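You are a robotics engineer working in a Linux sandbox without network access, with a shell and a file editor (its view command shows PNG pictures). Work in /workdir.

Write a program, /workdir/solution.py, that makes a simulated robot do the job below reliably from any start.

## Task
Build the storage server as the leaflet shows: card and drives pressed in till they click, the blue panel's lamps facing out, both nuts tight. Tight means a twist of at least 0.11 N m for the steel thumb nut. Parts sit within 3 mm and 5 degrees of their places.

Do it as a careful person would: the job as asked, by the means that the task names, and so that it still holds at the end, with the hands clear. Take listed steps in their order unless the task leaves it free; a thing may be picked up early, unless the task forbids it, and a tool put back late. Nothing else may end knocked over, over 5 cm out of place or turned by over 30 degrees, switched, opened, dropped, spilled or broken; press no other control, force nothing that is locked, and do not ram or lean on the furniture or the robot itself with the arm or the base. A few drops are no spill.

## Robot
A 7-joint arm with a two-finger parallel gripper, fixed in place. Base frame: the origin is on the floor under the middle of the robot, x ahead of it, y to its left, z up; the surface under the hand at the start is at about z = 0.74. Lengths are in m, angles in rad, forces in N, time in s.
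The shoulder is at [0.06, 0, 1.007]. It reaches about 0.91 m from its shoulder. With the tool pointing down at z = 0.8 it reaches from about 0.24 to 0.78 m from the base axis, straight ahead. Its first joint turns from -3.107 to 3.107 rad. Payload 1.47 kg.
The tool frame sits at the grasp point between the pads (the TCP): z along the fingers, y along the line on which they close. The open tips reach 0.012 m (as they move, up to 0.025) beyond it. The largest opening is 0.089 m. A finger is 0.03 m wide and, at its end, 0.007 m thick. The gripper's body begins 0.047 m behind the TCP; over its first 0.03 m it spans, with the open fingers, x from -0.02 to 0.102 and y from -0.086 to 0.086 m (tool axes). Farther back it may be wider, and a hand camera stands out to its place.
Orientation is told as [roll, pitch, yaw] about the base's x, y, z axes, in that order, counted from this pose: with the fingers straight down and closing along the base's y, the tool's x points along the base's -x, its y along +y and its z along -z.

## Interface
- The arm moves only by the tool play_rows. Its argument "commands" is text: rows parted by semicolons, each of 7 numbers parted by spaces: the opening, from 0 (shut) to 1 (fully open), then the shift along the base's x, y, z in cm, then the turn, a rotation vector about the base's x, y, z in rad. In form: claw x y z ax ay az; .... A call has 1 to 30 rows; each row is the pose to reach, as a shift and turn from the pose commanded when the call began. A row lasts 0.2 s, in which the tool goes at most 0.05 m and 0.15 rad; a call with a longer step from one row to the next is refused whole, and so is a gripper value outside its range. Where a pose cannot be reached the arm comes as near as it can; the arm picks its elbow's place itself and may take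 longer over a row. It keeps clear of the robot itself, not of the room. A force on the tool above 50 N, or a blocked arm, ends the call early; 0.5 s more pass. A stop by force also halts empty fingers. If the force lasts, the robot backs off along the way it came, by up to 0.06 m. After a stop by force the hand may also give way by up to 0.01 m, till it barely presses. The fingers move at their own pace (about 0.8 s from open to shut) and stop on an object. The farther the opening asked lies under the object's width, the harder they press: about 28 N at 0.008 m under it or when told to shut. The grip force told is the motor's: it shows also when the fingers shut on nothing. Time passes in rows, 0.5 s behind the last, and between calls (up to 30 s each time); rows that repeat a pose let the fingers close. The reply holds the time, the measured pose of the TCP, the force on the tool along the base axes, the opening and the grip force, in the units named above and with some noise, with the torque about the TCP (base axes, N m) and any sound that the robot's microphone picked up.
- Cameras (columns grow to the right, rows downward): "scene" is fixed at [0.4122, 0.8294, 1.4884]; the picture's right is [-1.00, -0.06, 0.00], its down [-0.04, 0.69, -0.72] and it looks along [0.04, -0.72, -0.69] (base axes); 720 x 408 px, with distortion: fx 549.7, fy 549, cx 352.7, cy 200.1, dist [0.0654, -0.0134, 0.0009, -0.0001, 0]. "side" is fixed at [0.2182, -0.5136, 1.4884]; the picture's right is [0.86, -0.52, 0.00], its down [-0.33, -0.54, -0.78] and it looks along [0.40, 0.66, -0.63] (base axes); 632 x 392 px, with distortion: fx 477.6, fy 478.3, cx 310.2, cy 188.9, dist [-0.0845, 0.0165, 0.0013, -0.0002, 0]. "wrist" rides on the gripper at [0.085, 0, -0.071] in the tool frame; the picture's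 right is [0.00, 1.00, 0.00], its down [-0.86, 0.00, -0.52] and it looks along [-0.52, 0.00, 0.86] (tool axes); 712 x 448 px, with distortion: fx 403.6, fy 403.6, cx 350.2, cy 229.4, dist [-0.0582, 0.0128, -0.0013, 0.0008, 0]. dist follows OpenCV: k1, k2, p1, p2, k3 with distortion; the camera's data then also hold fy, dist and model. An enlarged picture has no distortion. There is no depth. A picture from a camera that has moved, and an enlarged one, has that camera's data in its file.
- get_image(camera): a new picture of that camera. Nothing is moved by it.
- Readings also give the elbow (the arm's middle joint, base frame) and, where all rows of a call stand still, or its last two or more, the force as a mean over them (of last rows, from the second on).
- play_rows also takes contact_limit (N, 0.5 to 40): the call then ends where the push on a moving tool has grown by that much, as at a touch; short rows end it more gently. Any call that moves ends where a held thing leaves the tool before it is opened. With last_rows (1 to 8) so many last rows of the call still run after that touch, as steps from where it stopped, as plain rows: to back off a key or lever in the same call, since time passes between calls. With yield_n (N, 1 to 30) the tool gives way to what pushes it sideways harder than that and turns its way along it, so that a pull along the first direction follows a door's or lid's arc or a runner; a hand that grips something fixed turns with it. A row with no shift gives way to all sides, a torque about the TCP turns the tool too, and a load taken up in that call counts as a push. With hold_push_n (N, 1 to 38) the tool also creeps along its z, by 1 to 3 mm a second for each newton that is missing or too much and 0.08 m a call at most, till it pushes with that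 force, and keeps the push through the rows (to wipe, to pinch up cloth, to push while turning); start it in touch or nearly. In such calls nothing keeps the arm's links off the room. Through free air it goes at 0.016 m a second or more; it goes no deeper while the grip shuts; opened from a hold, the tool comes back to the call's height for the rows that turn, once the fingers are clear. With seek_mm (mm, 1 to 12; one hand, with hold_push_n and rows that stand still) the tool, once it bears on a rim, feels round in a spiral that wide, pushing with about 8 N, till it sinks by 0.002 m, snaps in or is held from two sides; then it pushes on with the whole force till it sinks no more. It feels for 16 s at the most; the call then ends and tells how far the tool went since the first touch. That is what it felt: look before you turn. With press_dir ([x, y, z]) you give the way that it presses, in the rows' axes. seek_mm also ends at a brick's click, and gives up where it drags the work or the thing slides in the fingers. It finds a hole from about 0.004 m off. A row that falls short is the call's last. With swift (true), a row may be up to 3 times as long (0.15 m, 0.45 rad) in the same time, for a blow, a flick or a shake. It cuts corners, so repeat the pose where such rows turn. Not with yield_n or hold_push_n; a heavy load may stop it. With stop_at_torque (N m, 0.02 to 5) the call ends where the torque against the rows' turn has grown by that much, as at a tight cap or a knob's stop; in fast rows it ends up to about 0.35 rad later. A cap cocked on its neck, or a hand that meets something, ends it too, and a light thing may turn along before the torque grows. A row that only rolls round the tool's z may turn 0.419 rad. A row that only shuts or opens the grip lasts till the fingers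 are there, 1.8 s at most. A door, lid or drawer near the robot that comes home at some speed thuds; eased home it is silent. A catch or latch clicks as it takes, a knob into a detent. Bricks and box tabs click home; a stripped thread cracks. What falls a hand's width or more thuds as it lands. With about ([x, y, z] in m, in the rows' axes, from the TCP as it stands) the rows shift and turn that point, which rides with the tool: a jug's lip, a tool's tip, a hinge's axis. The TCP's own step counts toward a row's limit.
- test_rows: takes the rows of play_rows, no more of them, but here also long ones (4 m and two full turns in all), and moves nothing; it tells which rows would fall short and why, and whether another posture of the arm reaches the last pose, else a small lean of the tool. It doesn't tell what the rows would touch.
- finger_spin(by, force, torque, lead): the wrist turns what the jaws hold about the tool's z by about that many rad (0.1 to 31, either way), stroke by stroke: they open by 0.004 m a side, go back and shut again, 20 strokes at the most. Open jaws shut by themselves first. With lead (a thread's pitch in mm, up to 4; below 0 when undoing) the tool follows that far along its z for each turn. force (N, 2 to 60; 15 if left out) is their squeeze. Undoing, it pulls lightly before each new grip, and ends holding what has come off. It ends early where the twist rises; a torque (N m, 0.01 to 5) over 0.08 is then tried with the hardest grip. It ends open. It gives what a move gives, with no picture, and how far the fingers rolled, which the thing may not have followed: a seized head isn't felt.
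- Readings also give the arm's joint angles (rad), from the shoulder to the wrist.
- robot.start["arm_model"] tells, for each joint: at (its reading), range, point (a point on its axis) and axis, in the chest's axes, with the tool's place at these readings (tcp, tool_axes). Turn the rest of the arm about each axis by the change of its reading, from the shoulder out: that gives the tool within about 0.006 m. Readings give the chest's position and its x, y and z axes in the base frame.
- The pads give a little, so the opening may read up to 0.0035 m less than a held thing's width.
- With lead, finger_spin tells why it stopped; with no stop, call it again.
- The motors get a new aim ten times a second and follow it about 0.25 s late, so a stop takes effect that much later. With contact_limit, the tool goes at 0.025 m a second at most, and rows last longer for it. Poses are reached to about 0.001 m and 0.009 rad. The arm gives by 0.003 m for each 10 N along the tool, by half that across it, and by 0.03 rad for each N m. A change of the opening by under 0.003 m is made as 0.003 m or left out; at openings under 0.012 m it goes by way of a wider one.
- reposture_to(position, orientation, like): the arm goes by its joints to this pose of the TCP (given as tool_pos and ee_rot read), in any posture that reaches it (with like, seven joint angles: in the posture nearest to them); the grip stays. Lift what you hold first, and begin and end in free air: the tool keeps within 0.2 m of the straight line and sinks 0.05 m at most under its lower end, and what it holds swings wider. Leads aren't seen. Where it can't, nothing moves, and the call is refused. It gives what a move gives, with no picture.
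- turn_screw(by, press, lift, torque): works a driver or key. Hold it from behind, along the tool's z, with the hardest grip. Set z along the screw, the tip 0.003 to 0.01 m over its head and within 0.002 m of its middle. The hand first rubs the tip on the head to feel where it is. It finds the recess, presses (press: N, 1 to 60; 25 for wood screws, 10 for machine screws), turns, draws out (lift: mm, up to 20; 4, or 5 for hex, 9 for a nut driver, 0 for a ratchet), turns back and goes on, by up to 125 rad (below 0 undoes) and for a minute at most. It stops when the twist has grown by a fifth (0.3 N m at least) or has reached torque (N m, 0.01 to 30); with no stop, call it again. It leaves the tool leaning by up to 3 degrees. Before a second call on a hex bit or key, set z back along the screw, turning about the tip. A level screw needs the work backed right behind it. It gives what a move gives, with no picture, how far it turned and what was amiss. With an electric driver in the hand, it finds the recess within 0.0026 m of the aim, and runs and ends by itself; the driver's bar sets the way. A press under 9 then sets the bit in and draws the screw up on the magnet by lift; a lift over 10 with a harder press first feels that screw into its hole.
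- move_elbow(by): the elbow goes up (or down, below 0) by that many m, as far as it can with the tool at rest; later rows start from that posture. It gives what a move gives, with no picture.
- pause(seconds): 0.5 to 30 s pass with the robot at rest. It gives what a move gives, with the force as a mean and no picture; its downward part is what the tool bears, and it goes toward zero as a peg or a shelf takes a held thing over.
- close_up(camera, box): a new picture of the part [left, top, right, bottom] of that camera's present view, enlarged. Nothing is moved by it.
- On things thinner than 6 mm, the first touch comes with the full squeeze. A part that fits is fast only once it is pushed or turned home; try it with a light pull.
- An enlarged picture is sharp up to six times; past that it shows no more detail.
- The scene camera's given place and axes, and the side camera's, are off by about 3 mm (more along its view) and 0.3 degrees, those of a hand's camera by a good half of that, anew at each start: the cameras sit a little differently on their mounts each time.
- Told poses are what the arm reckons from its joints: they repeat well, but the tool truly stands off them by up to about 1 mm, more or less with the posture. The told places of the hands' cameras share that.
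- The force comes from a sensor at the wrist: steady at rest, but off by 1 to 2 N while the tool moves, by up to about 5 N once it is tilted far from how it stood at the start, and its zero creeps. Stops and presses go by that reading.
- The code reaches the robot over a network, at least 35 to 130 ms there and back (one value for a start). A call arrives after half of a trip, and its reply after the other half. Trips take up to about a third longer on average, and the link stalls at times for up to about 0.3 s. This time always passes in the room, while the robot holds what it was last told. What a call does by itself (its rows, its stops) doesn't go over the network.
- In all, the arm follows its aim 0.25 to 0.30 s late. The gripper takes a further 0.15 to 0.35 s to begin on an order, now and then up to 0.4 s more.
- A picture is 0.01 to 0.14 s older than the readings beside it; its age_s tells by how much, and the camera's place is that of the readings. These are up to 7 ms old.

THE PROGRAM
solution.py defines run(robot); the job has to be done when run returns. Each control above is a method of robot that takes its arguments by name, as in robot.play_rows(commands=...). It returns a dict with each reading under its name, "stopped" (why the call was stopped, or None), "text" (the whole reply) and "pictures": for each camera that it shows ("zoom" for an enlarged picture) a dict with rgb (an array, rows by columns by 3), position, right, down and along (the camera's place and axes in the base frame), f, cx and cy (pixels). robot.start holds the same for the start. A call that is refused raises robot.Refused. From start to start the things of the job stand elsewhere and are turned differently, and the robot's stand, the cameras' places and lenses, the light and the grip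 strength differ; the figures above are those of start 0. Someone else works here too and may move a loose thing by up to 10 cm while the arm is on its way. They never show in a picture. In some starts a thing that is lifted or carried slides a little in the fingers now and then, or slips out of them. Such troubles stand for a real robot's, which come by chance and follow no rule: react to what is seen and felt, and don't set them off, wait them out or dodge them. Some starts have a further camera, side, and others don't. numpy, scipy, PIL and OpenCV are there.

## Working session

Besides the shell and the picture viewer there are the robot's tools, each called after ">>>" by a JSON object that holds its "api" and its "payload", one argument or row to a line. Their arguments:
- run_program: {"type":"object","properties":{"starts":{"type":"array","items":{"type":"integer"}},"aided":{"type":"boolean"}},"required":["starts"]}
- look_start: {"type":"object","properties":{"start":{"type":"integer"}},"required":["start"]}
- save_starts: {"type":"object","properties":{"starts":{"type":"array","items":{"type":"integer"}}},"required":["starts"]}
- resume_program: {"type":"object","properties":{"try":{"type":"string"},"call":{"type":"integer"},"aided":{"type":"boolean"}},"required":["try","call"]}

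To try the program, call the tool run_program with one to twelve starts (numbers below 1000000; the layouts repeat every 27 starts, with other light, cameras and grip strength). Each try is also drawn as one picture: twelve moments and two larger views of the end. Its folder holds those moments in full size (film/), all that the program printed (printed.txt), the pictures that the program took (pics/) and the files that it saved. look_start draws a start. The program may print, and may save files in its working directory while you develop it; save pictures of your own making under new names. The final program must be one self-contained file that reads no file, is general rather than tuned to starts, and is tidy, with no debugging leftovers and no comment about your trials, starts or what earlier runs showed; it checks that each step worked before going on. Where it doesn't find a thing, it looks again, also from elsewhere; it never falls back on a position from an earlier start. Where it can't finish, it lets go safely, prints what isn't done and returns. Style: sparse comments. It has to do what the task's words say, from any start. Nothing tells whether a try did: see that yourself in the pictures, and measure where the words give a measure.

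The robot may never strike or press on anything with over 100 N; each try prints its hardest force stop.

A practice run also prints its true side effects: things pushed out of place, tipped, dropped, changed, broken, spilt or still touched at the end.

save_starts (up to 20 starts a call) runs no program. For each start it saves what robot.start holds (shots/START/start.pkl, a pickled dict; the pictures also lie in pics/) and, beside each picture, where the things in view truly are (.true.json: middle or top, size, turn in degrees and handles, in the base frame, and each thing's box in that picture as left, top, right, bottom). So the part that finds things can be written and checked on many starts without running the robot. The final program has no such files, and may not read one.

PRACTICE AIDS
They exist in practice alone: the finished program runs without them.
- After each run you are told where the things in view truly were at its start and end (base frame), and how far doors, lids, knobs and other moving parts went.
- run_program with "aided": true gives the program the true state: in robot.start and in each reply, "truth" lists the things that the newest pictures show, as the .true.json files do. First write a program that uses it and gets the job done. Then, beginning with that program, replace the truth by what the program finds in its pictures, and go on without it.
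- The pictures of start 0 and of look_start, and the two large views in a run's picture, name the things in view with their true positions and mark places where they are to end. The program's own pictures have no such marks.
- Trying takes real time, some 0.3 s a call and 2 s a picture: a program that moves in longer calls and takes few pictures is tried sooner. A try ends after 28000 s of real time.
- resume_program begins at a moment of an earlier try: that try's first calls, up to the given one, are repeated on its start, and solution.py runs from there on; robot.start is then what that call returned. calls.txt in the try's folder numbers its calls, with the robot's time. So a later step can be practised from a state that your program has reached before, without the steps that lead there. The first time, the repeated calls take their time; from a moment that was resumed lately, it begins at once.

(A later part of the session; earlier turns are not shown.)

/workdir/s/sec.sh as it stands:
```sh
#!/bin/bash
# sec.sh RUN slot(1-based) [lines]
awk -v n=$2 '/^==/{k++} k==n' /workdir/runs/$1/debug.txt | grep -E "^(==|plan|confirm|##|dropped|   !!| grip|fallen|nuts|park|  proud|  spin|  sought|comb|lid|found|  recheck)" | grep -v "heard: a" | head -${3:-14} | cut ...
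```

>>> {"api": "run_program", "payload": {
  "starts": [239,240,241,242,245,246,253,254,255,257,258,263]
}}

```text
start 239: the program ran to its end; ended at 1235 s after 455 calls; force stops 0; side effects: none; picture: runs/054_start239/film.png
truly, at the start (base frame, m): server frame middle [0.688, 0.137, 0.807], turned -3.0 degrees; server fan middle [0.696, 0.406, 0.788], turned -88.0 degrees; dust screen middle [0.699, 0.312, 0.796], turned -88.0 degrees; drive comb middle [0.533, 0.21, 0.748], turned 16.0 degrees; front panel middle [0.623, -0.096, 0.803], turned -89.0 degrees; vented panel middle [0.66, -0.095, 0.803], turned -89.0 degrees; side panel middle [0.697, -0.094, 0.803], turned -89.0 degrees; side panel middle [0.734, -0.093, 0.803], turned -89.0 degrees; server lid middle [0.377, -0.035, 0.754], turned -86.0 degrees; hard drive middle [0.595, 0.421, 0.798], turned -88.0 degrees; hard drive middle [0.596, 0.377, 0.798], turned -88.0 degrees; hard drive middle [0.598, 0.333, 0.798], turned -88.0 degrees; hard drive middle [0.6, 0.289, 0.798], turned -88.0 degrees; controller card middle [0.504, 0.352, 0.777], turned -88.0 degrees; steel thumb nut middle [0.473, 0.098, 0.747], turned 31.0 degrees; steel thumb nut middle [0.564, 0.063, 0.747], turned 106.0 degrees
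truly, at the end (base frame, m): server frame middle [0.657, 0.124, 0.807], turned -4.0 degrees; server fan middle [0.66, 0.171, 0.792], turned -3.0 degrees; dust screen middle [0.66, 0.19, 0.8], turned -3.0 degrees; drive comb middle [0.657, 0.119, 0.854], turned -3.0 degrees; front panel middle [0.652, 0.047, 0.807], turned -4.0 degrees; vented panel middle [0.662, 0.202, 0.807], turned -4.0 degrees; side panel middle [0.717, 0.12, 0.807], turned -94.0 degrees; side panel middle [0.597, 0.128, 0.807], turned -94.0 degrees; server lid middle [0.657, 0.124, 0.878], turned -4.0 degrees; hard drive middle [0.692, 0.116, 0.806], turned -4.0 degrees; hard drive middle [0.668, 0.118, 0.806], turned -4.0 degrees; hard drive middle [0.644, 0.119, 0.806], turned -4.0 degrees; hard drive middle [0.62, 0.121, 0.806], turned -4.0 degrees; controller card middle [0.653, 0.061, 0.784], turned -3.0 degrees; steel thumb nut middle [0.592, 0.05, 0.874], turned 88.0 degrees; steel thumb nut middle [0.721, 0.199, 0.874], turned -121.0 degrees
the server is built
END 15 1235.2

start 240: the program ran to its end; ended at 1310 s after 490 calls; force stops 0; side effects: none; picture: runs/054_start240/film.png
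truly, at the start (base frame, m): server frame middle [0.709, 0.093, 0.807], turned -2.0 degrees; server fan middle [0.752, 0.35, 0.788], turned -89.0 degrees; dust screen middle [0.753, 0.256, 0.796], turned -89.0 degrees; drive comb middle [0.562, 0.132, 0.748], turned 1.0 degrees; front panel middle [0.681, -0.118, 0.803], turned -97.0 degrees; vented panel middle [0.717, -0.123, 0.803], turned -97.0 degrees; side panel middle [0.754, -0.127, 0.803], turned -97.0 degrees; side panel middle [0.791, -0.132, 0.803], turned -97.0 degrees; server lid middle [0.5, -0.078, 0.754], turned 70.0 degrees; hard drive middle [0.652, 0.367, 0.798], turned -89.0 degrees; hard drive middle [0.653, 0.323, 0.798], turned -89.0 degrees; hard drive middle [0.653, 0.28, 0.798], turned -89.0 degrees; hard drive middle [0.654, 0.236, 0.798], turned -89.0 degrees; controller card middle [0.559, 0.3, 0.777], turned -89.0 degrees; steel thumb nut middle [0.471, 0.089, 0.747], turned -40.0 degrees; steel thumb nut middle [0.559, 0.057, 0.747], turned 151.0 degrees
truly, at the end (base frame, m): server frame middle [0.665, 0.084, 0.807], turned -3.0 degrees; server fan middle [0.667, 0.131, 0.792], turned -3.0 degrees; dust screen middle [0.668, 0.15, 0.8], turned -3.0 degrees; drive comb middle [0.664, 0.078, 0.854], turned 177.0 degrees; front panel middle [0.661, 0.006, 0.807], turned -3.0 degrees; vented panel middle [0.669, 0.162, 0.807], turned -3.0 degrees; side panel middle [0.726, 0.082, 0.807], turned -93.0 degrees; side panel middle [0.606, 0.087, 0.807], turned -93.0 degrees; server lid middle [0.666, 0.085, 0.878], turned -3.0 degrees; hard drive middle [0.701, 0.076, 0.806], turned -3.0 degrees; hard drive middle [0.677, 0.078, 0.806], turned -3.0 degrees; hard drive middle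 [0.653, 0.079, 0.806], turned -3.0 degrees; hard drive middle [0.629, 0.08, 0.806], turned -3.0 degrees; controller card middle [0.662, 0.021, 0.784], turned -3.0 degrees; steel thumb nut middle [0.602, 0.009, 0.874], turned 17.0 degrees; steel thumb nut middle [0.729, 0.159, 0.874], turned -14.0 degrees
the server is built
END 15 1309.9

start 241: the program ran to its end; ended at 1231 s after 470 calls; force stops 0; side effects: none; picture: runs/054_start241/film.png
truly, at the start (base frame, m): server frame middle [0.214, -0.595, 0.807], turned 180.0 degrees; server fan middle [0.466, -0.661, 0.788], turned -178.0 degrees; dust screen middle [0.372, -0.664, 0.796], turned -178.0 degrees; drive comb middle [0.399, -0.371, 0.748], turned 49.0 degrees; front panel middle [-0.015, -0.612, 0.803], turned -180.0 degrees; vented panel middle [-0.015, -0.649, 0.803], turned -180.0 degrees; side panel middle [-0.015, -0.686, 0.803], turned -180.0 degrees; side panel middle [-0.015, -0.723, 0.803], turned -180.0 degrees; server lid middle [-0.035, -0.456, 0.754], turned -89.0 degrees; hard drive middle [0.482, -0.561, 0.798], turned -178.0 degrees; hard drive middle [0.438, -0.562, 0.798], turned -178.0 degrees; hard drive middle [0.394, -0.563, 0.798], turned -178.0 degrees; hard drive middle [0.35, -0.564, 0.798], turned -178.0 degrees; controller card middle [0.414, -0.469, 0.777], turned -178.0 degrees; steel thumb nut middle [0.103, -0.506, 0.747], turned 141.0 degrees; steel thumb nut middle [0.082, -0.322, 0.747], turned 173.0 degrees
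truly, at the end (base frame, m): server frame middle [0.212, -0.574, 0.807], turned 179.0 degrees; server fan middle [0.211, -0.621, 0.792], turned 179.0 degrees; dust screen middle [0.211, -0.64, 0.8], turned 179.0 degrees; drive comb middle [0.213, -0.567, 0.854], turned -1.0 degrees; front panel middle [0.213, -0.496, 0.807], turned 179.0 degrees; vented panel middle [0.212, -0.652, 0.807], turned 179.0 degrees; side panel middle [0.152, -0.573, 0.807], turned 89.0 degrees; side panel middle [0.272, -0.575, 0.807], turned 89.0 degrees; server lid middle [0.212, -0.573, 0.878], turned -1.0 degrees; hard drive middle [0.176, -0.568, 0.806], turned 179.0 degrees; hard drive middle [0.2, -0.568, 0.806], turned 179.0 degrees; hard drive middle [0.224, -0.568, 0.806], turned 179.0 degrees; hard drive middle [0.248, -0.568, 0.806], turned 179.0 degrees; controller card middle [0.212, -0.511, 0.784], turned 179.0 degrees; steel thumb nut middle [0.151, -0.651, 0.874], turned 37.0 degrees; steel thumb nut middle [0.273, -0.497, 0.874], turned -101.0 degrees
the server is built
END 15 1231.0

start 242: the program ran to its end; ended at 1275 s after 483 calls; force stops 0; side effects: none; picture: runs/054_start242/film.png
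truly, at the start (base frame, m): server frame middle [0.245, -0.628, 0.807], turned 86.0 degrees; server fan middle [0.497, -0.642, 0.788], turned 175.0 degrees; dust screen middle [0.404, -0.634, 0.796], turned 175.0 degrees; drive comb middle [0.183, -0.309, 0.748], turned 22.0 degrees; front panel middle [0.052, -0.604, 0.803], turned 179.0 degrees; vented panel middle [0.051, -0.641, 0.803], turned 179.0 degrees; side panel middle [0.051, -0.678, 0.803], turned 179.0 degrees; side panel middle [0.05, -0.715, 0.803], turned 179.0 degrees; server lid middle [0.036, -0.449, 0.754], turned -86.0 degrees; hard drive middle [0.525, -0.544, 0.798], turned 175.0 degrees; hard drive middle [0.481, -0.54, 0.798], turned 175.0 degrees; hard drive middle [0.437, -0.536, 0.798], turned 175.0 degrees; hard drive middle [0.393, -0.532, 0.798], turned 175.0 degrees; controller card middle [0.467, -0.445, 0.777], turned 175.0 degrees; steel thumb nut middle [0.126, -0.553, 0.747], turned -11.0 degrees; steel thumb nut middle [0.272, -0.468, 0.747], turned -124.0 degrees
truly, at the end (base frame, m): server frame middle [0.241, -0.578, 0.807], turned 86.0 degrees; server fan middle [0.195, -0.575, 0.792], turned 86.0 degrees; dust screen middle [0.176, -0.573, 0.8], turned 86.0 degrees; drive comb middle [0.247, -0.579, 0.854], turned 86.0 degrees; front panel middle [0.319, -0.584, 0.807], turned 86.0 degrees; vented panel middle [0.164, -0.572, 0.807], turned 86.0 degrees; side panel middle [0.246, -0.518, 0.807], turned -4.0 degrees; side panel middle [0.237, -0.638, 0.807], turned 176.0 degrees; server lid middle [0.241, -0.579, 0.878], turned 86.0 degrees; hard drive middle [0.25, -0.542, 0.806], turned 86.0 degrees; hard drive middle [0.248, -0.566, 0.806], turned 86.0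 degrees; hard drive middle [0.247, -0.59, 0.806], turned 86.0 degrees; hard drive middle [0.245, -0.614, 0.806], turned 86.0 degrees; controller card middle [0.305, -0.583, 0.784], turned 86.0 degrees; steel thumb nut middle [0.168, -0.512, 0.874], turned -82.0 degrees; steel thumb nut middle [0.315, -0.644, 0.874], turned 110.0 degrees
the screen sticks; trying again
the server is built
END 15 1275.4

start 245: the program ran to its end; ended at 1183 s after 448 calls; force stops 0; side effects: none; picture: runs/054_start245/film.png
truly, at the start (base frame, m): server frame middle [0.605, 0.212, 0.807], turned -96.0 degrees; server fan middle [0.675, 0.452, 0.788], turned -93.0 degrees; dust screen middle [0.671, 0.358, 0.796], turned -93.0 degrees; drive comb middle [0.388, 0.181, 0.748], turned -50.0 degrees; front panel middle [0.66, -0.016, 0.803], turned -90.0 degrees; vented panel middle [0.697, -0.016, 0.803], turned -90.0 degrees; side panel middle [0.734, -0.016, 0.803], turned -90.0 degrees; side panel middle [0.771, -0.016, 0.803], turned -90.0 degrees; server lid middle [0.548, -0.018, 0.754], turned 1.0 degrees; hard drive middle [0.576, 0.475, 0.798], turned -93.0 degrees; hard drive middle [0.574, 0.431, 0.798], turned -93.0 degrees; hard drive middle [0.572, 0.387, 0.798], turned -93.0 degrees; hard drive middle [0.57, 0.343, 0.798], turned -93.0 degrees; controller card middle [0.479, 0.413, 0.777], turned -93.0 degrees; steel thumb nut middle [0.458, 0.138, 0.747], turned 114.0 degrees; steel thumb nut middle [0.748, 0.256, 0.747], turned 129.0 degrees
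truly, at the end (base frame, m): server frame middle [0.605, 0.213, 0.807], turned -96.0 degrees; server fan middle [0.652, 0.208, 0.792], turned -96.0 degrees; dust screen middle [0.671, 0.206, 0.8], turned -96.0 degrees; drive comb middle [0.598, 0.213, 0.854], turned 84.0 degrees; front panel middle [0.526, 0.22, 0.807], turned -96.0 degrees; vented panel middle [0.683, 0.204, 0.807], turned -96.0 degrees; side panel middle [0.599, 0.153, 0.807], turned 174.0 degrees; side panel middle [0.611, 0.272, 0.807], turned 174.0 degrees; server lid middle [0.604, 0.213, 0.878], turned 84.0 degrees; hard drive middle [0.595, 0.177, 0.806], turned -96.0 degrees; hard drive middle [0.597, 0.201, 0.806], turned -96.0 degrees; hard drive middle [0.6, 0.225, 0.806], turned -96.0 degrees; hard drive middle [0.602, 0.249, 0.806], turned -96.0 degrees; controller card middle [0.542, 0.219, 0.784], turned -95.0 degrees; steel thumb nut middle [0.533, 0.28, 0.874], turned 131.0 degrees; steel thumb nut middle [0.676, 0.145, 0.874], turned -70.0 degrees
the server is built
END 15 1183.3

start 246: the program ran to its end; ended at 1275 s after 494 calls; force stops 0; side effects: none; picture: runs/054_start246/film.png
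truly, at the start (base frame, m): server frame middle [0.685, 0.091, 0.807], turned 177.0 degrees; server fan middle [0.686, 0.354, 0.788], turned -94.0 degrees; dust screen middle [0.68, 0.26, 0.796], turned -94.0 degrees; drive comb middle [0.514, 0.137, 0.748], turned -141.0 degrees; front panel middle [0.706, -0.127, 0.803], turned -93.0 degrees; vented panel middle [0.743, -0.129, 0.803], turned -93.0 degrees; side panel middle [0.78, -0.131, 0.803], turned -93.0 degrees; side panel middle [0.817, -0.133, 0.803], turned -93.0 degrees; server lid middle [0.591, -0.125, 0.754], turned 0.0 degrees; hard drive middle [0.587, 0.379, 0.798], turned -94.0 degrees; hard drive middle [0.584, 0.335, 0.798], turned -94.0 degrees; hard drive middle [0.582, 0.291, 0.798], turned -94.0 degrees; hard drive middle [0.579, 0.248, 0.798], turned -94.0 degrees; controller card middle [0.49, 0.319, 0.777], turned -94.0 degrees; steel thumb nut middle [0.536, 0.0, 0.747], turned -69.0 degrees; steel thumb nut middle [0.469, 0.04, 0.747], turned -147.0 degrees
truly, at the end (base frame, m): server frame middle [0.663, 0.091, 0.807], turned 176.0 degrees; server fan middle [0.661, 0.044, 0.792], turned 176.0 degrees; dust screen middle [0.659, 0.025, 0.8], turned 176.0 degrees; drive comb middle [0.664, 0.097, 0.854], turned 176.0 degrees; front panel middle [0.669, 0.169, 0.807], turned 176.0 degrees; vented panel middle [0.658, 0.013, 0.807], turned 176.0 degrees; side panel middle [0.603, 0.094, 0.807], turned -94.0 degrees; side panel middle [0.723, 0.087, 0.807], turned -94.0 degrees; server lid middle [0.664, 0.091, 0.878], turned -4.0 degrees; hard drive middle [0.628, 0.099, 0.806], turned 176.0 degrees; hard drive middle [0.652, 0.097, 0.806], turned 176.0 degrees; hard drive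 middle [0.675, 0.096, 0.806], turned 176.0 degrees; hard drive middle [0.699, 0.094, 0.806], turned 176.0 degrees; controller card middle [0.667, 0.154, 0.784], turned 176.0 degrees; steel thumb nut middle [0.598, 0.017, 0.874], turned -113.0 degrees; steel thumb nut middle [0.728, 0.165, 0.874], turned -58.0 degrees
the nut slipped out of the fingers
the server is built
END 15 1275.3

start 253: the program ran to its end; ended at 1442 s after 584 calls; force stops 0; side effects: none; picture: runs/054_start253/film.png
truly, at the start (base frame, m): server frame middle [0.208, -0.564, 0.807], turned 171.0 degrees; server fan middle [0.447, -0.681, 0.788], turned -179.0 degrees; dust screen middle [0.353, -0.682, 0.796], turned -179.0 degrees; drive comb middle [0.151, -0.282, 0.748], turned -49.0 degrees; front panel middle [-0.015, -0.612, 0.803], turned 180.0 degrees; vented panel middle [-0.015, -0.649, 0.803], turned 180.0 degrees; side panel middle [-0.015, -0.686, 0.803], turned -180.0 degrees; side panel middle [-0.015, -0.723, 0.803], turned 180.0 degrees; server lid middle [-0.008, -0.417, 0.754], turned -25.0 degrees; hard drive middle [0.465, -0.58, 0.798], turned -179.0 degrees; hard drive middle [0.421, -0.581, 0.798], turned -179.0 degrees; hard drive middle [0.377, -0.581, 0.798], turned -179.0 degrees; hard drive middle [0.333, -0.582, 0.798], turned -179.0 degrees; controller card middle [0.398, -0.487, 0.777], turned -179.0 degrees; steel thumb nut middle [0.1, -0.64, 0.747], turned -41.0 degrees; steel thumb nut middle [0.01, -0.567, 0.747], turned 7.0 degrees
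truly, at the end (base frame, m): server frame middle [0.208, -0.564, 0.807], turned 171.0 degrees; server fan middle [0.201, -0.61, 0.792], turned 171.0 degrees; dust screen middle [0.198, -0.629, 0.8], turned 171.0 degrees; drive comb middle [0.21, -0.559, 0.854], turned -9.0 degrees; front panel middle [0.221, -0.487, 0.807], turned 171.0 degrees; vented panel middle [0.196, -0.641, 0.807], turned 171.0 degrees; side panel middle [0.15, -0.554, 0.807], turned 81.0 degrees; side panel middle [0.268, -0.574, 0.807], turned 81.0 degrees; server lid middle [0.208, -0.564, 0.878], turned -9.0 degrees; hard drive middle [0.174, -0.552, 0.806], turned 171.0 degrees; hard drive middle [0.198, -0.556, 0.806], turned 171.0 degrees; hard drive middle [0.221, -0.56, 0.806], turned 171.0 degrees; hard drive middle [0.245, -0.563, 0.806], turned 171.0 degrees; controller card middle [0.218, -0.502, 0.784], turned 171.0 degrees; steel thumb nut middle [0.137, -0.631, 0.874], turned 48.0 degrees; steel thumb nut middle [0.28, -0.496, 0.874], turned 117.0 degrees
the drive sticks; trying again
the drive sticks; trying again
the drive sticks; trying again
the drive sticks; trying again
the drive sticks; trying again
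the drive sticks; trying again
the drive sticks; trying again
the drive sticks; trying again
the drive sticks; trying again
the drive sticks; trying again
the drive sticks; trying again
the drive sticks; trying again
the drive sticks; trying again
the drive is not fully home
the nut slipped out of the fingers
the server is built
END 15 1442.0

start 254: the program ran to its end; ended at 1219 s after 443 calls; force stops 0; side effects: none; picture: runs/054_start254/film.png
truly, at the start (base frame, m): server frame middle [0.628, 0.126, 0.807], turned -100.0 degrees; server fan middle [0.657, 0.416, 0.788], turned -76.0 degrees; dust screen middle [0.679, 0.325, 0.796], turned -76.0 degrees; drive comb middle [0.416, 0.02, 0.748], turned 112.0 degrees; front panel middle [0.662, -0.065, 0.803], turned -90.0 degrees; vented panel middle [0.699, -0.065, 0.803], turned -90.0 degrees; side panel middle [0.736, -0.065, 0.803], turned -90.0 degrees; side panel middle [0.773, -0.065, 0.803], turned -90.0 degrees; server lid middle [0.55, -0.065, 0.754], turned 0.0 degrees; hard drive middle [0.555, 0.411, 0.798], turned -76.0 degrees; hard drive middle [0.566, 0.368, 0.798], turned -76.0 degrees; hard drive middle [0.576, 0.325, 0.798], turned -76.0 degrees; hard drive middle [0.587, 0.283, 0.798], turned -76.0 degrees; controller card middle [0.48, 0.325, 0.777], turned -76.0 degrees; steel thumb nut middle [0.759, 0.142, 0.747], turned 159.0 degrees; steel thumb nut middle [0.501, 0.144, 0.747], turned 97.0 degrees
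truly, at the end (base frame, m): server frame middle [0.628, 0.126, 0.807], turned -100.0 degrees; server fan middle [0.675, 0.119, 0.792], turned -100.0 degrees; dust screen middle [0.693, 0.116, 0.8], turned -100.0 degrees; drive comb middle [0.622, 0.127, 0.854], turned -100.0 degrees; front panel middle [0.551, 0.14, 0.807], turned -99.0 degrees; vented panel middle [0.705, 0.113, 0.807], turned -100.0 degrees; side panel middle [0.619, 0.067, 0.807], turned 170.0 degrees; side panel middle [0.637, 0.185, 0.807], turned 170.0 degrees; server lid middle [0.628, 0.126, 0.878], turned 80.0 degrees; hard drive middle [0.616, 0.092, 0.806], turned -100.0 degrees; hard drive middle [0.62, 0.115, 0.806], turned -100.0 degrees; hard drive middle [0.624, 0.139, 0.806], turned -100.0 degrees; hard drive middle [0.628, 0.163, 0.806], turned -100.0 degrees; controller card middle [0.566, 0.137, 0.784], turned -100.0 degrees; steel thumb nut middle [0.561, 0.198, 0.874], turned 12.0 degrees; steel thumb nut middle [0.695, 0.054, 0.874], turned 115.0 degrees
the server is built
END 15 1219.4

start 255: the program ran to its end; ended at 1454 s after 540 calls; force stops 0; side effects: none; picture: runs/054_start255/film.png
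truly, at the start (base frame, m): server frame middle [0.741, 0.057, 0.807], turned 90.0 degrees; server fan middle [0.746, 0.286, 0.788], turned -90.0 degrees; dust screen middle [0.746, 0.192, 0.796], turned -90.0 degrees; drive comb middle [0.624, -0.047, 0.748], turned -174.0 degrees; front panel middle [0.679, -0.231, 0.803], turned -85.0 degrees; vented panel middle [0.716, -0.228, 0.803], turned -85.0 degrees; side panel middle [0.753, -0.224, 0.803], turned -85.0 degrees; side panel middle [0.79, -0.221, 0.803], turned -85.0 degrees; server lid middle [0.485, -0.134, 0.754], turned 2.0 degrees; hard drive middle [0.646, 0.304, 0.798], turned -90.0 degrees; hard drive middle [0.646, 0.26, 0.798], turned -90.0 degrees; hard drive middle [0.646, 0.216, 0.798], turned -90.0 degrees; hard drive middle [0.646, 0.172, 0.798], turned -90.0 degrees; controller card middle [0.552, 0.238, 0.777], turned -90.0 degrees; steel thumb nut middle [0.598, 0.109, 0.747], turned -118.0 degrees; steel thumb nut middle [0.629, 0.028, 0.747], turned -121.0 degrees
truly, at the end (base frame, m): server frame middle [0.648, 0.057, 0.807], turned 90.0 degrees; server fan middle [0.601, 0.057, 0.792], turned 90.0 degrees; dust screen middle [0.582, 0.057, 0.8], turned 90.0 degrees; drive comb middle [0.653, 0.057, 0.854], turned -91.0 degrees; front panel middle [0.726, 0.056, 0.807], turned 90.0 degrees; vented panel middle [0.57, 0.057, 0.807], turned 90.0 degrees; side panel middle [0.649, 0.117, 0.807], turned 0.0 degrees; side panel middle [0.648, -0.004, 0.807], turned 180.0 degrees; server lid middle [0.648, 0.057, 0.878], turned 89.0 degrees; hard drive middle [0.654, 0.093, 0.806], turned 90.0 degrees; hard drive middle [0.654, 0.069, 0.806], turned 90.0 degrees; hard drive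 middle [0.654, 0.045, 0.806], turned 90.0 degrees; hard drive middle [0.654, 0.021, 0.806], turned 90.0 degrees; controller card middle [0.711, 0.056, 0.784], turned 90.0 degrees; steel thumb nut middle [0.57, 0.117, 0.874], turned 15.0 degrees; steel thumb nut middle [0.726, -0.004, 0.874], turned 36.0 degrees
the drive sticks; trying again
the vented panel sticks; trying again
the server is built
END 15 1453.5

start 257: the program ran to its end; ended at 1364 s after 505 calls; force stops 0; side effects: none; picture: runs/054_start257/film.png
truly, at the start (base frame, m): server frame middle [0.664, 0.158, 0.807], turned -86.0 degrees; server fan middle [0.73, 0.405, 0.788], turned -88.0 degrees; dust screen middle [0.734, 0.311, 0.796], turned -88.0 degrees; drive comb middle [0.38, 0.239, 0.748], turned -81.0 degrees; front panel middle [0.64, -0.076, 0.803], turned -94.0 degrees; vented panel middle [0.677, -0.079, 0.803], turned -94.0 degrees; side panel middle [0.713, -0.082, 0.803], turned -94.0 degrees; side panel middle [0.75, -0.084, 0.803], turned -94.0 degrees; server lid middle [0.512, -0.088, 0.754], turned 179.0 degrees; hard drive middle [0.629, 0.42, 0.798], turned -88.0 degrees; hard drive middle [0.631, 0.376, 0.798], turned -88.0 degrees; hard drive middle [0.633, 0.332, 0.798], turned -88.0 degrees; hard drive middle [0.635, 0.288, 0.798], turned -88.0 degrees; controller card middle [0.538, 0.35, 0.777], turned -88.0 degrees; steel thumb nut middle [0.559, 0.057, 0.747], turned -85.0 degrees; steel thumb nut middle [0.916, -0.06, 0.747], turned 158.0 degrees
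truly, at the end (base frame, m): server frame middle [0.632, 0.155, 0.807], turned -86.0 degrees; server fan middle [0.679, 0.158, 0.792], turned -86.0 degrees; dust screen middle [0.698, 0.159, 0.8], turned -86.0 degrees; drive comb middle [0.625, 0.155, 0.854], turned 94.0 degrees; front panel middle [0.553, 0.15, 0.807], turned -86.0 degrees; vented panel middle [0.709, 0.16, 0.807], turned -86.0 degrees; side panel middle [0.636, 0.095, 0.807], turned -176.0 degrees; side panel middle [0.628, 0.215, 0.807], turned -176.0 degrees; server lid middle [0.631, 0.154, 0.878], turned -86.0 degrees; hard drive middle [0.628, 0.118, 0.806], turned -86.0 degrees; hard drive middle [0.627, 0.142, 0.806], turned -86.0 degrees; hard drive middle [0.625, 0.166, 0.806], turned -86.0 degrees; hard drive middle [0.623, 0.19, 0.806], turned -86.0 degrees; controller card middle [0.569, 0.15, 0.784], turned -86.0 degrees; steel thumb nut middle [0.55, 0.209, 0.874], turned 58.0 degrees; steel thumb nut middle [0.714, 0.1, 0.874], turned -80.0 degrees
the nut slipped out of the fingers
the server is built
END 15 1363.6

start 258: the program ran to its end; ended at 1191 s after 427 calls; force stops 0; side effects: none; picture: runs/054_start258/film.png
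truly, at the start (base frame, m): server frame middle [0.598, 0.158, 0.807], turned -95.0 degrees; server fan middle [0.73, 0.421, 0.788], turned -89.0 degrees; dust screen middle [0.732, 0.327, 0.796], turned -89.0 degrees; drive comb middle [0.355, 0.104, 0.748], turned -49.0 degrees; front panel middle [0.624, -0.068, 0.803], turned -95.0 degrees; vented panel middle [0.661, -0.071, 0.803], turned -95.0 degrees; side panel middle [0.698, -0.074, 0.803], turned -95.0 degrees; side panel middle [0.735, -0.078, 0.803], turned -95.0 degrees; server lid middle [0.435, -0.066, 0.754], turned 95.0 degrees; hard drive middle [0.63, 0.438, 0.798], turned -89.0 degrees; hard drive middle [0.631, 0.394, 0.798], turned -89.0 degrees; hard drive middle [0.631, 0.35, 0.798], turned -89.0 degrees; hard drive middle [0.632, 0.306, 0.798], turned -89.0 degrees; controller card middle [0.537, 0.371, 0.777], turned -89.0 degrees; steel thumb nut middle [0.448, 0.045, 0.747], turned -62.0 degrees; steel thumb nut middle [0.71, 0.054, 0.747], turned 58.0 degrees
truly, at the end (base frame, m): server frame middle [0.598, 0.158, 0.807], turned -95.0 degrees; server fan middle [0.645, 0.154, 0.792], turned -95.0 degrees; dust screen middle [0.664, 0.153, 0.8], turned -95.0 degrees; drive comb middle [0.592, 0.159, 0.854], turned 85.0 degrees; front panel middle [0.52, 0.164, 0.807], turned -95.0 degrees; vented panel middle [0.675, 0.152, 0.807], turned -95.0 degrees; side panel middle [0.593, 0.098, 0.807], turned 175.0 degrees; side panel middle [0.602, 0.218, 0.807], turned 175.0 degrees; server lid middle [0.599, 0.157, 0.878], turned 85.0 degrees; hard drive middle [0.589, 0.122, 0.806], turned -95.0 degrees; hard drive middle [0.591, 0.146, 0.806], turned -95.0 degrees; hard drive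 middle [0.593, 0.17, 0.806], turned -95.0 degrees; hard drive middle [0.595, 0.194, 0.806], turned -95.0 degrees; controller card middle [0.535, 0.163, 0.784], turned -95.0 degrees; steel thumb nut middle [0.525, 0.224, 0.874], turned 9.0 degrees; steel thumb nut middle [0.671, 0.092, 0.874], turned 87.0 degrees
the server is built
END 15 1191.2

start 263: the program ran to its end; ended at 1206 s after 461 calls; force stops 0; side effects: none; picture: runs/054_start263/film.png
truly, at the start (base frame, m): server frame middle [0.209, -0.576, 0.807], turned 173.0 degrees; server fan middle [0.466, -0.677, 0.788], turned -176.0 degrees; dust screen middle [0.372, -0.684, 0.796], turned -176.0 degrees; drive comb middle [0.314, -0.356, 0.748], turned 154.0 degrees; front panel middle [-0.015, -0.612, 0.803], turned 180.0 degrees; vented panel middle [-0.015, -0.649, 0.803], turned 180.0 degrees; side panel middle [-0.015, -0.686, 0.803], turned -180.0 degrees; side panel middle [-0.015, -0.723, 0.803], turned 180.0 degrees; server lid middle [0.013, -0.468, 0.754], turned -96.0 degrees; hard drive middle [0.477, -0.576, 0.798], turned -176.0 degrees; hard drive middle [0.433, -0.579, 0.798], turned -176.0 degrees; hard drive middle [0.389, -0.583, 0.798], turned -176.0 degrees; hard drive middle [0.345, -0.586, 0.798], turned -176.0 degrees; controller card middle [0.404, -0.488, 0.777], turned -176.0 degrees; steel thumb nut middle [0.135, -0.406, 0.747], turned -170.0 degrees; steel thumb nut middle [0.099, -0.627, 0.747], turned -145.0 degrees
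truly, at the end (base frame, m): server frame middle [0.209, -0.576, 0.807], turned 173.0 degrees; server fan middle [0.203, -0.622, 0.792], turned 174.0 degrees; dust screen middle [0.202, -0.641, 0.8], turned 173.0 degrees; drive comb middle [0.21, -0.57, 0.854], turned 173.0 degrees; front panel middle [0.218, -0.499, 0.807], turned 173.0 degrees; vented panel middle [0.2, -0.653, 0.807], turned 173.0 degrees; side panel middle [0.149, -0.569, 0.807], turned 83.0 degrees; side panel middle [0.268, -0.583, 0.807], turned 83.0 degrees; server lid middle [0.208, -0.575, 0.878], turned 173.0 degrees; hard drive middle [0.174, -0.566, 0.806], turned 173.0 degrees; hard drive middle [0.198, -0.568, 0.806], turned 173.0 degrees; hard drive middle [0.222, -0.571, 0.806], turned 173.0 degrees; hard drive middle [0.245, -0.574, 0.806], turned 173.0 degrees; controller card middle [0.216, -0.513, 0.784], turned 174.0 degrees; steel thumb nut middle [0.277, -0.505, 0.874], turned -114.0 degrees; steel thumb nut middle [0.14, -0.646, 0.874], turned -70.0 degrees
the drive sticks; trying again
the server is built
END 15 1205.7
```

```bash
cd /workdir; grep -H "^comb [0-9.]* -\?[0-9.]*$" runs/054*/debug.txt | cut -c6-80; grep -H "move stopped\|refused" runs/054*/debug.txt | cut -c1-200; grep -n "==" runs/054_start253/debug.txt
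```

```text
054_start239/debug.txt:comb 0.72 0.3
054_start240/debug.txt:comb 0.6 -0.1
054_start241/debug.txt:comb 0.58 -0.4
054_start242/debug.txt:comb 0.64 0.7
054_start245/debug.txt:comb 0.64 -0.2
054_start246/debug.txt:comb 0.64 -0.3
054_start253/debug.txt:comb 0.63 1.0
054_start254/debug.txt:comb 0.64 0.3
054_start255/debug.txt:comb 0.6 0.4
054_start257/debug.txt:comb 0.63 -0.4
054_start258/debug.txt:comb 0.64 0.1
054_start263/debug.txt:comb 0.65 -0.1
runs/054_start257/debug.txt:## move stopped [875. -47. 829.] [875. -46. 797.] [ 0.72 -0.19 -0.67] [-0.9  0.3 -0.5] stopped in row 5: the force on the tool changed by as much as was asked; the commande
runs/054_start257/debug.txt:## move stopped [ 678. -203.  821.] [ 678. -203.  795.] [ 0.37  0.64 -0.67] [ 0.6  0.6 -0.3] stopped in row 5: the force on the tool changed by as much as was asked; the co
17:== fan 80.1
30:== screen 159.7
38:== card 203.5
52:== drive 272.4
66:== drive 323.5
79:== drive 370.7
159:== drive 607.4
172:== comb 655.7
179:== front panel 694.6
196:== vented panel 793.3
203:== side panel 835.7
210:== side panel 879.8
218:== lid 929.1
226:== nut 972.4
237:== nut 1184.4
```

```bash
cd /workdir; sed -n 79,160p runs/054_start253/debug.txt | cut -c1-210
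```

```text
== drive 370.7
  sight drive rack 0.44 [ 0.3 -0.6  0. ] [ 1. -3. -2.]
 grip drive 9.6 20.6 [-0.8  0.4  0.4] [-1. -0.  2.] [-0.5  0.   0.4] slack 65 [0.08 0.63]
  sight frame 0.54 [-0.2 -0.  -0.3] [ 1. -1. -0.]
  sight frame 0.55 [-0.1  0.1 -0. ] [ 2. -1.  0.]
  settled [0. 0.] [-0.1 -0.4  0.2] [ 1. -0.  5.] [0.01 0.39] 129
   felt 58.5 [-1.1 -0.4  3.9] end 1.04 cam side 1.0
## the drive sticks; trying again
  settled [-1.1  0. ] [-0.5 -0.3  0.2] [ 2. -0.  5.] [0.   0.39] 129
   felt 52.1 [-1.3 -0.1  3.6] end 1.52 cam side 1.0
## the drive sticks; trying again
  settled [-1.9 -0.1] [-0.5  0.   0.3] [ 2. -0.  5.] [-0.    0.39] 130
   felt 52.2 [-1.  -0.3  3.4] end 1.12 cam side 1.0
## the drive sticks; trying again
  sight frame 0.55 [ 0.1 -0.2  0.2] [ 2. -0. -0.]
  settled [-3.  -0.1] [-0.5 -0.9 -0.2] [ 2. -0.  5.] [-0.01  0.38] 130
   felt 51.3 [-0.1 -0.6  4.2] end -0.55 cam side 1.0
## the drive sticks; trying again
  settled [-1.9 -0.1] [-0.   0.6  0.1] [ 2. -0.  5.] [-0.01  0.38] 131
   felt 51.6 [-1.  -0.3  3.7] end 0.72 cam side 1.0
## the drive sticks; trying again
  settled [-3.  -0.1] [-0.4  0.3  0.5] [ 2. -0.  5.] [-0.02  0.38] 131
   felt 51.6 [-1.3 -0.5  3.5] end 1.68 cam side 1.0
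## the drive sticks; trying again
  settled [1.2 0. ] [0.1 0.5 0.2] [ 2. -0.  3.] [-0.03  0.38] 128
   felt 52.2 [-0.6 -0.3  3.4] end 0.18 cam side 1.0
## the drive sticks; trying again
  sight frame 0.56 [-0.1 -0.1 -0. ] [ 2. -0. -0.]
  settled [-1.2  0. ] [0.4 0.3 0.6] [ 2. -0.  5.] [-0.03  0.38] 129
   felt 51.9 [-1.2  0.7  3.9] end 1.18 cam side 1.0
## the drive sticks; trying again
  settled [0.  1.2] [-0.6  0.6 -0.7] [ 2. -0.  5.] [-0.04  0.38] 129
   felt 52.2 [ 2.4 -0.6  2.9] end -0.09 cam side 1.0
## the drive sticks; trying again
  settled [ 0.  -1.2] [0.  0.5 0.6] [ 2. -2.  1.] [-0.04  0.37] 129
   felt 52.1 [1.  0.1 3.1] end 0.92 cam side 1.0
## the drive sticks; trying again
  settled [2.4 0. ] [-0.1  0.9  0.1] [ 4. -3.  4.] [-0.05  0.37] 126
   felt 52.7 [-1.2  0.1  2.7] end 2.04 cam side 1.0
## the drive sticks; trying again
  sight frame 0.55 [ 0.1 -0.   0.2] [ 2. -0. -0.]
  settled [-2.4  0. ] [-0.1  0.4 -0.2] [ 2. -2.  4.] [-0.05  0.37] 131
   felt 50.8 [-0.6  1.   3. ] end 0.09 cam side 1.0
## the drive sticks; trying again
  settled [1.2 1.2] [ 0.1  0.2 -0. ] [-1. -2.  3.] [-0.06  0.37] 128
   felt 53.5 [-1.1  0.   3.8] end 1.24 cam side 1.0
## the drive sticks; trying again
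  settled [-1.2 -1.2] [ 0.3  0.2 -0.5] [-1. -2.  3.] [-0.07  0.37] 131
  lowered drive 50.2 release 15.8
  proud 28.0
   press [0.2 2.3 5.5] [ 0.  0. -4.] [ 0.2 -0.3 -0.1] False
   press [ 0.   3.2 10.3] [ 0.   0.3 -8. ] [ 0.8 -0.1 -0.3] False
   press [ 0.1  6.3 16.2] [  0.    0.7 -12. ] [ 1.3 -0.2 -0.4] False
   press [ 0.2  7.5 21.6] [  0.    1.4 -16. ] [ 2.   0.  -0.2] False
   press [ 0.3  8.1 26.8] [  0.1   2.3 -20. ] [ 3.1  0.1 -0.2] False
   press [ 0.6  9.3 31.9] [  0.1   3.3 -24. ] [ 4.3  0.2 -0.4] False
   press [ 1.   9.7 36.4] [  0.2   4.3 -27.5] [ 4.8  0.4 -0.5] False
   press [ 1.3  8.1 36.8] [  0.3   5.3 -29. ] [ 4.8  0.4 -0.5] False
   press [ 1.5  7.6 39.3] [  0.4   6.3 -30.5] [ 5.   0.6 -0.6] False
  proud 27.7 False
## the drive is not fully home
fallen drive [ 197. -556.  739.] [(0.58, ([ 194., -574.,  780.])), (0.52, ([ 203., -522.,  864.])), (0.46, ([ 195., -569.,  777.]))]
confirm 0.5 [ 0.53 -0.02  0.85] [ 198.3 -547.3  822. ]
  recheck drive rack [0. 0.]
  recheck panel rack [0. 0.]
  recheck frame [0. 0.]
  recheck nut [0. 0.]
plan -78 9.5 tool [-0.09 -0.52 -0.85] None
 grip drive 9.6 20.8 [ 0.   0.4 -0.3] [ 1. -1.  1.] [0.4 0.4 0.2] slack 293 [0.19 1.26]
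 lift True [-0.1  0.  -1.9]
  sight frame 0.53 [-0.  -0.  -0.2] [ 1. -0. -0.]
  sight frame 0.55 [-0.1 -0.1  0.3] [ 2. -0. -0.]
  settled [0. 0.] [0.5 0.3 0.1] [ 0. -4. -2.] [0.2  0.45] 122
  lowered drive 17.1 release 15.8
  proud 1.6
   press [0.  0.4 4.8] [ 0.  0. -4.] [ 0.2  0.  -0.1] False
   press [-0.3  2.3 11. ] [ 0.  0. -8.] [ 0.8 -0.4 -0.2] False
   !! 605.3 ['heard: snap'] [ 198. -557.  880.] w 0.0
   press [-0.5  6.1 16.8] [ -0.    0.3 -12. ] [ 0.8 -0.5 -1.4] True
  proud 0.4 True
== drive 607.4
  sight drive rack 0.46 [-0.6  0.3 -0. ] [ 2. -3.  3.]
```

```bash
cd /workdir; for d in runs/*; do if grep -q "DROPS" $d/solution.py 2>/dev/null; then continue; fi; if [ -f $d/printed.txt ]; then s=$(grep -i "slip\|stopped" $d/printed.txt | cut -c1-60 | tr '\n' '|'); [ -n "$s" ] && echo "$(basename $d): $s"; fi; done | cut -c1-220 | tail -60
```

```text
003_start0: dict_keys(['stopped', 'text', 'clock', 'tool_pos', 'ee_rot',|
007_start6: {'stopped': None, 'text': 'would fall short: row 1 (row 1: j|{'stopped': None, 'text': 'would fall short: row 1 (row 1: j|{'stopped': None, 'text': 'every row is in reach', 'every ro|{'stopped': None, 'text':
008_start6: table 37.8 [0.4615, 0.039, 0.7648] [0.005, -0.004, -3.037] F|push 40.1 [0.4707, 0.0396, 0.7678] [0.003, -0.009, -3.035] F| 46.3 [0.4582, 0.2789, 0.7649] [0.007, -0.012, -3.035] F [-0|
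012_start6: down 43.2 [0.5456, 0.0955, 0.8426] e [-1.1 -0.   0. ] [ 1.  |down 68.1 [0.5447, 0.1145, 0.861] e [0.1 0.1 0. ] [-0.  2. -|down 91.5 [0.5582, -0.0107, 0.8323] e [-0.1  0.1  0. ] [-4. |press 99.7 [0.5585, -0.01
013_start6: down 44.1 [0.5461, 0.0953, 0.8436] e [-0.6 -0.2  0. ] [-3.  |down 67.5 [0.5442, 0.1142, 0.861] e [-0.4 -0.2  0. ] [ 1.  0|down 89.7 [0.5589, -0.0105, 0.8323] e [0.6 0.3 0. ] [ 2.  0.|down 116.8 [0.5884, 0.046
014_start6: down 422.0 [0.6097, 0.133, 0.9002] e [6.9 0.1 0. ] [  4. -64|spin 424.1 [0.6098, 0.133, 0.9002] e [7.  0.1 0. ] [  4. -64|['fingers rolled: 0.0', 'strokes: 0', 'stopped: the jaws are|spin 426.4 [0.6098, 0.133
017_start27:   spin 4.5 ['fingers rolled: 3.578', 'strokes: 4', 'stopped:|  spin 5.4 ['fingers rolled: 3.526', 'strokes: 4', 'stopped:|
018_start110: stopped: the drive slipped out of the fingers - not done: dr|
018_start111: stopped: the nut is not fully home - not done: the last step|
018_start118: stopped: the nut cannot be gripped - not done: nut|
018_start120: stopped: the arm does not get to its aim - not done: fan, sc|
018_start122: stopped: the nut cannot be gripped - not done: nut, nut|
018_start128: stopped: the drive does not go into its place - not done: dr|
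020_start111: stopped in row 3: it sank and bears again, or is held from t|
024_start110: stopped: the nut cannot be gripped - not done: nut|
024_start120: stopped: the screen slipped out of the fingers - not done: s|
024_start122: stopped: the nut slipped out of the fingers - not done: nut,|
027_start146: stopped: the drive is not fully home - not done: comb, front|
027_start149: stopped: the comb slipped out of the fingers - not done: com|
027_start156: stopped: the lid slipped out of the fingers - not done: lid,|
027_start161: stopped: the nut cannot be gripped - not done: nut, nut|
029_start167: stopped: the comb slipped out of the fingers - not done: com|
029_start175: stopped: the card slipped out of the fingers - not done: car|
029_start180: stopped: the nut slipped out of the fingers - not done: nut|
029_start181: stopped: the comb slipped out of the fingers - not done: com|
032_start167: stopped: the comb slipped out of the fingers - not done: com|
038_start167: the lid slipped out of the fingers|
044_start218: the nut slipped out of the fingers|the drive slipped out of the fingers|stopped: the drive cannot be righted - not done: drive, comb|
044_start220: the card slipped out of the fingers|
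045_start228: the nut slipped out of the fingers|the fan slipped out of the fingers|the card slipped out of the fingers|the lid slipped out of the fingers|
045_start230: the nut slipped out of the fingers|
045_start233: the card slipped out of the fingers|
045_start235: the drive slipped out of the fingers|the drive slipped out of the fingers|the drive slipped out of the fingers|the drive slipped out of the fingers|the drive slipped out of the fingers|
045_start236: the vented panel slipped out of the fingers|the vented panel slipped out of the fingers|
045_start238: the drive slipped out of the fingers|the lid slipped out of the fingers|
048_start230: stopped in row 5: the force on the tool changed by as much a|
049_start230: stopped in row 5: the force on the tool changed by as much a|
051_start235: stopped: x - not done: fan, screen, card, drive, drive, driv|
052_start235: stopped: x - not done: fan, screen, card, drive, drive, driv|
053_start235: stopped: the drive slipped out of the fingers - not done: fa|
054_start246: the nut slipped out of the fingers|
054_start253: the nut slipped out of the fingers|
054_start257: the nut slipped out of the fingers|
```

```bash
cd /workdir; cat s/x_rec.py; for d in $(grep -l "panel slipped" runs/04[45]*/debug.txt); do echo $d; grep -B4 -A12 "panel slipped" $d | cut -c1-220; done
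```

```text
DROPS,LAST,SKIP=eval(open('/workdir/s/drops.txt').read())
def drop_on_way(b,goal,rng):
    arm=b.arm; paths=[]; play=arm.play
    arm.play=lambda path,**k:(paths.extend(path),True)[1]
    arm.travel(goal,b.bench+175,inv(b.grip)[:3,3]); arm.play=play
    n=int(rng.integers(5,min(15,len(paths)-1))); part=(paths+[paths[-1]]*3)[:n+2]; w=GRIPS[b.held.kind][0]
    rows=[((0 if i<n-1 else (w+12)/89),*(T[:3,3]-arm.aim[:3,3])/10,*rotvec(T@inv(arm.aim))) for i,T in enumerate(part)]
    arm.read(b.robot.play_rows(commands=';'.join(' '.join('%.5f'%v for v in r) for r in rows[:30]))); arm.aim=part[:30][-1]
    arm.grip(w+12); arm.grip(0); DEBUG('dropped',b.held.kind,'row',n,'of',len(paths))
    b.check_hold()
_hover=Builder.hover; done=set()
def hover(b,slot):
    i=len(b.frame.parts)
    if i in DROPS and i not in done:
        done.add(i); drop_on_way(b,b.frame.T@slot.at(max(slot.mouth+15,155))@b.grip,np.random.default_rng([int(abs(b.frame.T[0,3]*1000)),i]))
    _hover(b,slot)
Builder.hover=hover
def fit_all(b):
    for slot in SLOTS[len(b.frame.parts):LAST]:
        i=len(b.frame.parts); DEBUG_SAVE(b,slot)
        try:
            if i not in SKIP: b.persist(b.install,slot)
            if i in DROPS: _print('OK',slot.kind)
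        except Trouble as t:
            print('FAILED',t); b.withdraw()
        if len(b.frame.parts)==i: Thing(slot.kind,slot.at(slot.seat),b.frame)
Builder.fit_all=fit_all
_recover=Builder.recover
def recover(b,thing):
    import pickle
    pack=lambda t:(t.kind,t.local,[pack(p) for p in t.parts],b.origins.get(t))
    loc=b.locate
    def locate(thing):
        loc(thing); recover.log.append((thing.kind,thing.T,[pack(t) for t in b.roots],b.bench,np.packbits(b.floorplan.foreign),np.packbits(b.floorplan.unseen),b.floorplan.xy[0,0])); pickle.dump(recover.log,open('located.pkl','wb'))
    b.locate=locate
    try: return _recover(b,thing)
    finally: del b.locate
recover.log=[]; Builder.recover=recover
runs/045_start236/debug.txt
== vented panel 621.8
  sight panel rack 0.41 [0.3 0.1 0.3] [ 0.  0. -2.]
 grip vented panel 2.9 24.6 [-0.  0.  0.] [ 2.  2. -4.] [ 0.5 -0.2  0.4] slack 88 [-0.22 -1.76]
   !! 635.9 ['stopped in row 5: the held thing left the tool; the commanded pose is now the measured one'] [  -7. -621. 1009.] w 0.0
## the vented panel slipped out of the fingers
fallen vented panel [  -7. -621.  740.] [(0.55, ([  -6., -622.,  749.])), (0.55, ([  -6., -622.,  749.])), (0.55, ([  -6., -622.,  749.]))]
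confirm 0.58 [-0.  0.  1.] [  -6.5 -622.   804.1]
  recheck panel rack [0. 0.]
  recheck lid [0. 0.]
  recheck frame [0. 0.]
  recheck nut [0. 0.]
plan -69 3 tool [ 0. -0. -1.] None
 grip vented panel 2.9 25.2 [-0.5 -0.3  0.4] [-1. -2.  3.] [ 0.4 -0.1  0.7] slack 86 [-0.34 -1.8 ]
   !! 706.1 ['stopped in row 7: the held thing left the tool; the commanded pose is now the measured one'] [  -7. -622.  896.] w 0.0
## the vented panel slipped out of the fingers
fallen vented panel [  -6. -622.  740.] [(0.54, ([  -6., -622.,  749.])), (0.54, ([  -6., -622.,  749.])), (0.54, ([  -6., -622.,  749.]))]
confirm 0.52 [-0.  0.  1.] [  -6.5 -621.5  804.4]
  recheck panel rack [0. 0.]
  recheck lid [0. 0.]
  recheck frame [0. 0.]
  recheck nut [0. 0.]
plan -69 3 tool [ 0. -0. -1.] None
 grip vented panel 2.9 25.1 [0.1 0.1 0.2] [ 1. -1.  2.] [ 0.  -0.7  0.4] slack 86 [-0.47 -1.85]
 lift True [ 0.   0.4 -0.6]
  sight frame 0.47 [0.5 0.2 0.1] [ 1.  1. -1.]
  settled [0. 0.] [-0.2 -0.   0.2] [ 2.  0. -1.] [-0.4  -1.35] 7
  lowered vented panel 29.1 release 30.0
```

```bash
cd /workdir; for d in runs/04[45]_* runs/054_*; do echo -n "$(basename $d | cut -c10-): card $(awk '/^== card/{f=1;next} /^== /{f=0} f' $d/debug.txt | grep -c 'heard: snap\|heard: click') drives $(awk '/^== drive/{f=1;next} /^== comb/{f=0} f' $d/debug.txt | grep -c 'heard: snap\|heard: click') nuts $(grep -c 'rose to the torque' $d/debug.txt) | "; done; echo; s/sec.sh 054_start240 3 30 200; awk '/^== card/{f=1;next} /^== /{f=0} f' runs/04[45]*/debug.txt runs/054*/debug.txt | grep proud | awk '{print $2}' | sort -n | tr '\n' ' '
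```

```text
216: card 1 drives 4 nuts 2 | 217: card 1 drives 4 nuts 2 | 218: card 1 drives 3 nuts 0 | 219: card 1 drives 4 nuts 2 | 220: card 1 drives 4 nuts 2 | 221: card 1 drives 4 nuts 2 | 222: card 1 drives 4 nuts 2 | 223: card 1 drives 4 nuts 2 | 224: card 1 drives 4 nuts 2 | 225: card 1 drives 4 nuts 2 | 226: card 1 drives 4 nuts 2 | 227: card 1 drives 4 nuts 2 | 218: card 1 drives 4 nuts 2 | 228: card 1 drives 4 nuts 2 | 229: card 1 drives 4 nuts 2 | 230: card 1 drives 4 nuts 2 | 231: card 1 drives 4 nuts 2 | 232: card 1 drives 4 nuts 2 | 233: card 1 drives 4 nuts 2 | 234: card 1 drives 4 nuts 2 | 235: card 1 drives 4 nuts 2 | 236: card 1 drives 4 nuts 2 | 237: card 1 drives 4 nuts 2 | 238: card 1 drives 4 nuts 2 | 239: card 1 drives 4 nuts 2 | 240: card 1 drives 4 nuts 2 | 241: card 1 drives 4 nuts 2 | 242: card 1 drives 4 nuts 2 | 245: card 1 drives 4 nuts 2 | 246: card 1 drives 4 nuts 2 | 253: card 1 drives 4 nuts 2 | 254: card 1 drives 4 nuts 2 | 255: card 1 drives 4 nuts 2 | 257: card 1 drives 4 nuts 2 | 258: card 1 drives 4 nuts 2 | 263: card 1 drives 4 nuts 2 | 
== card 265.4
 grip drive 9.6 27.3 [0.  0.3 0.3] [ 3.  2. -3.] [ 0.1  0.4 -0.1] slack 148 [0.38 0.53]
 grip card 1.5 23.7 [ 0.4 -0.   0.6] [-3. -4.  1.] [0.2 0.3 0.2] slack 171 [0.23 2.2 ]
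   !! 326.7 ['heard: snap'] [663.  24. 822.] w 1.5
  proud 0.5
0.4 0.4 0.4 0.5 0.5 0.5 0.5 0.5 0.5 0.5 0.6 0.6 0.6 0.6 0.6 0.6 0.7 0.7 0.7 0.7 0.7 0.8 0.8 0.8 0.8 0.8 0.8 0.8 0.9 0.9 0.9 0.9 0.9 0.9 1.0 1.2 1.2 1.3 
```

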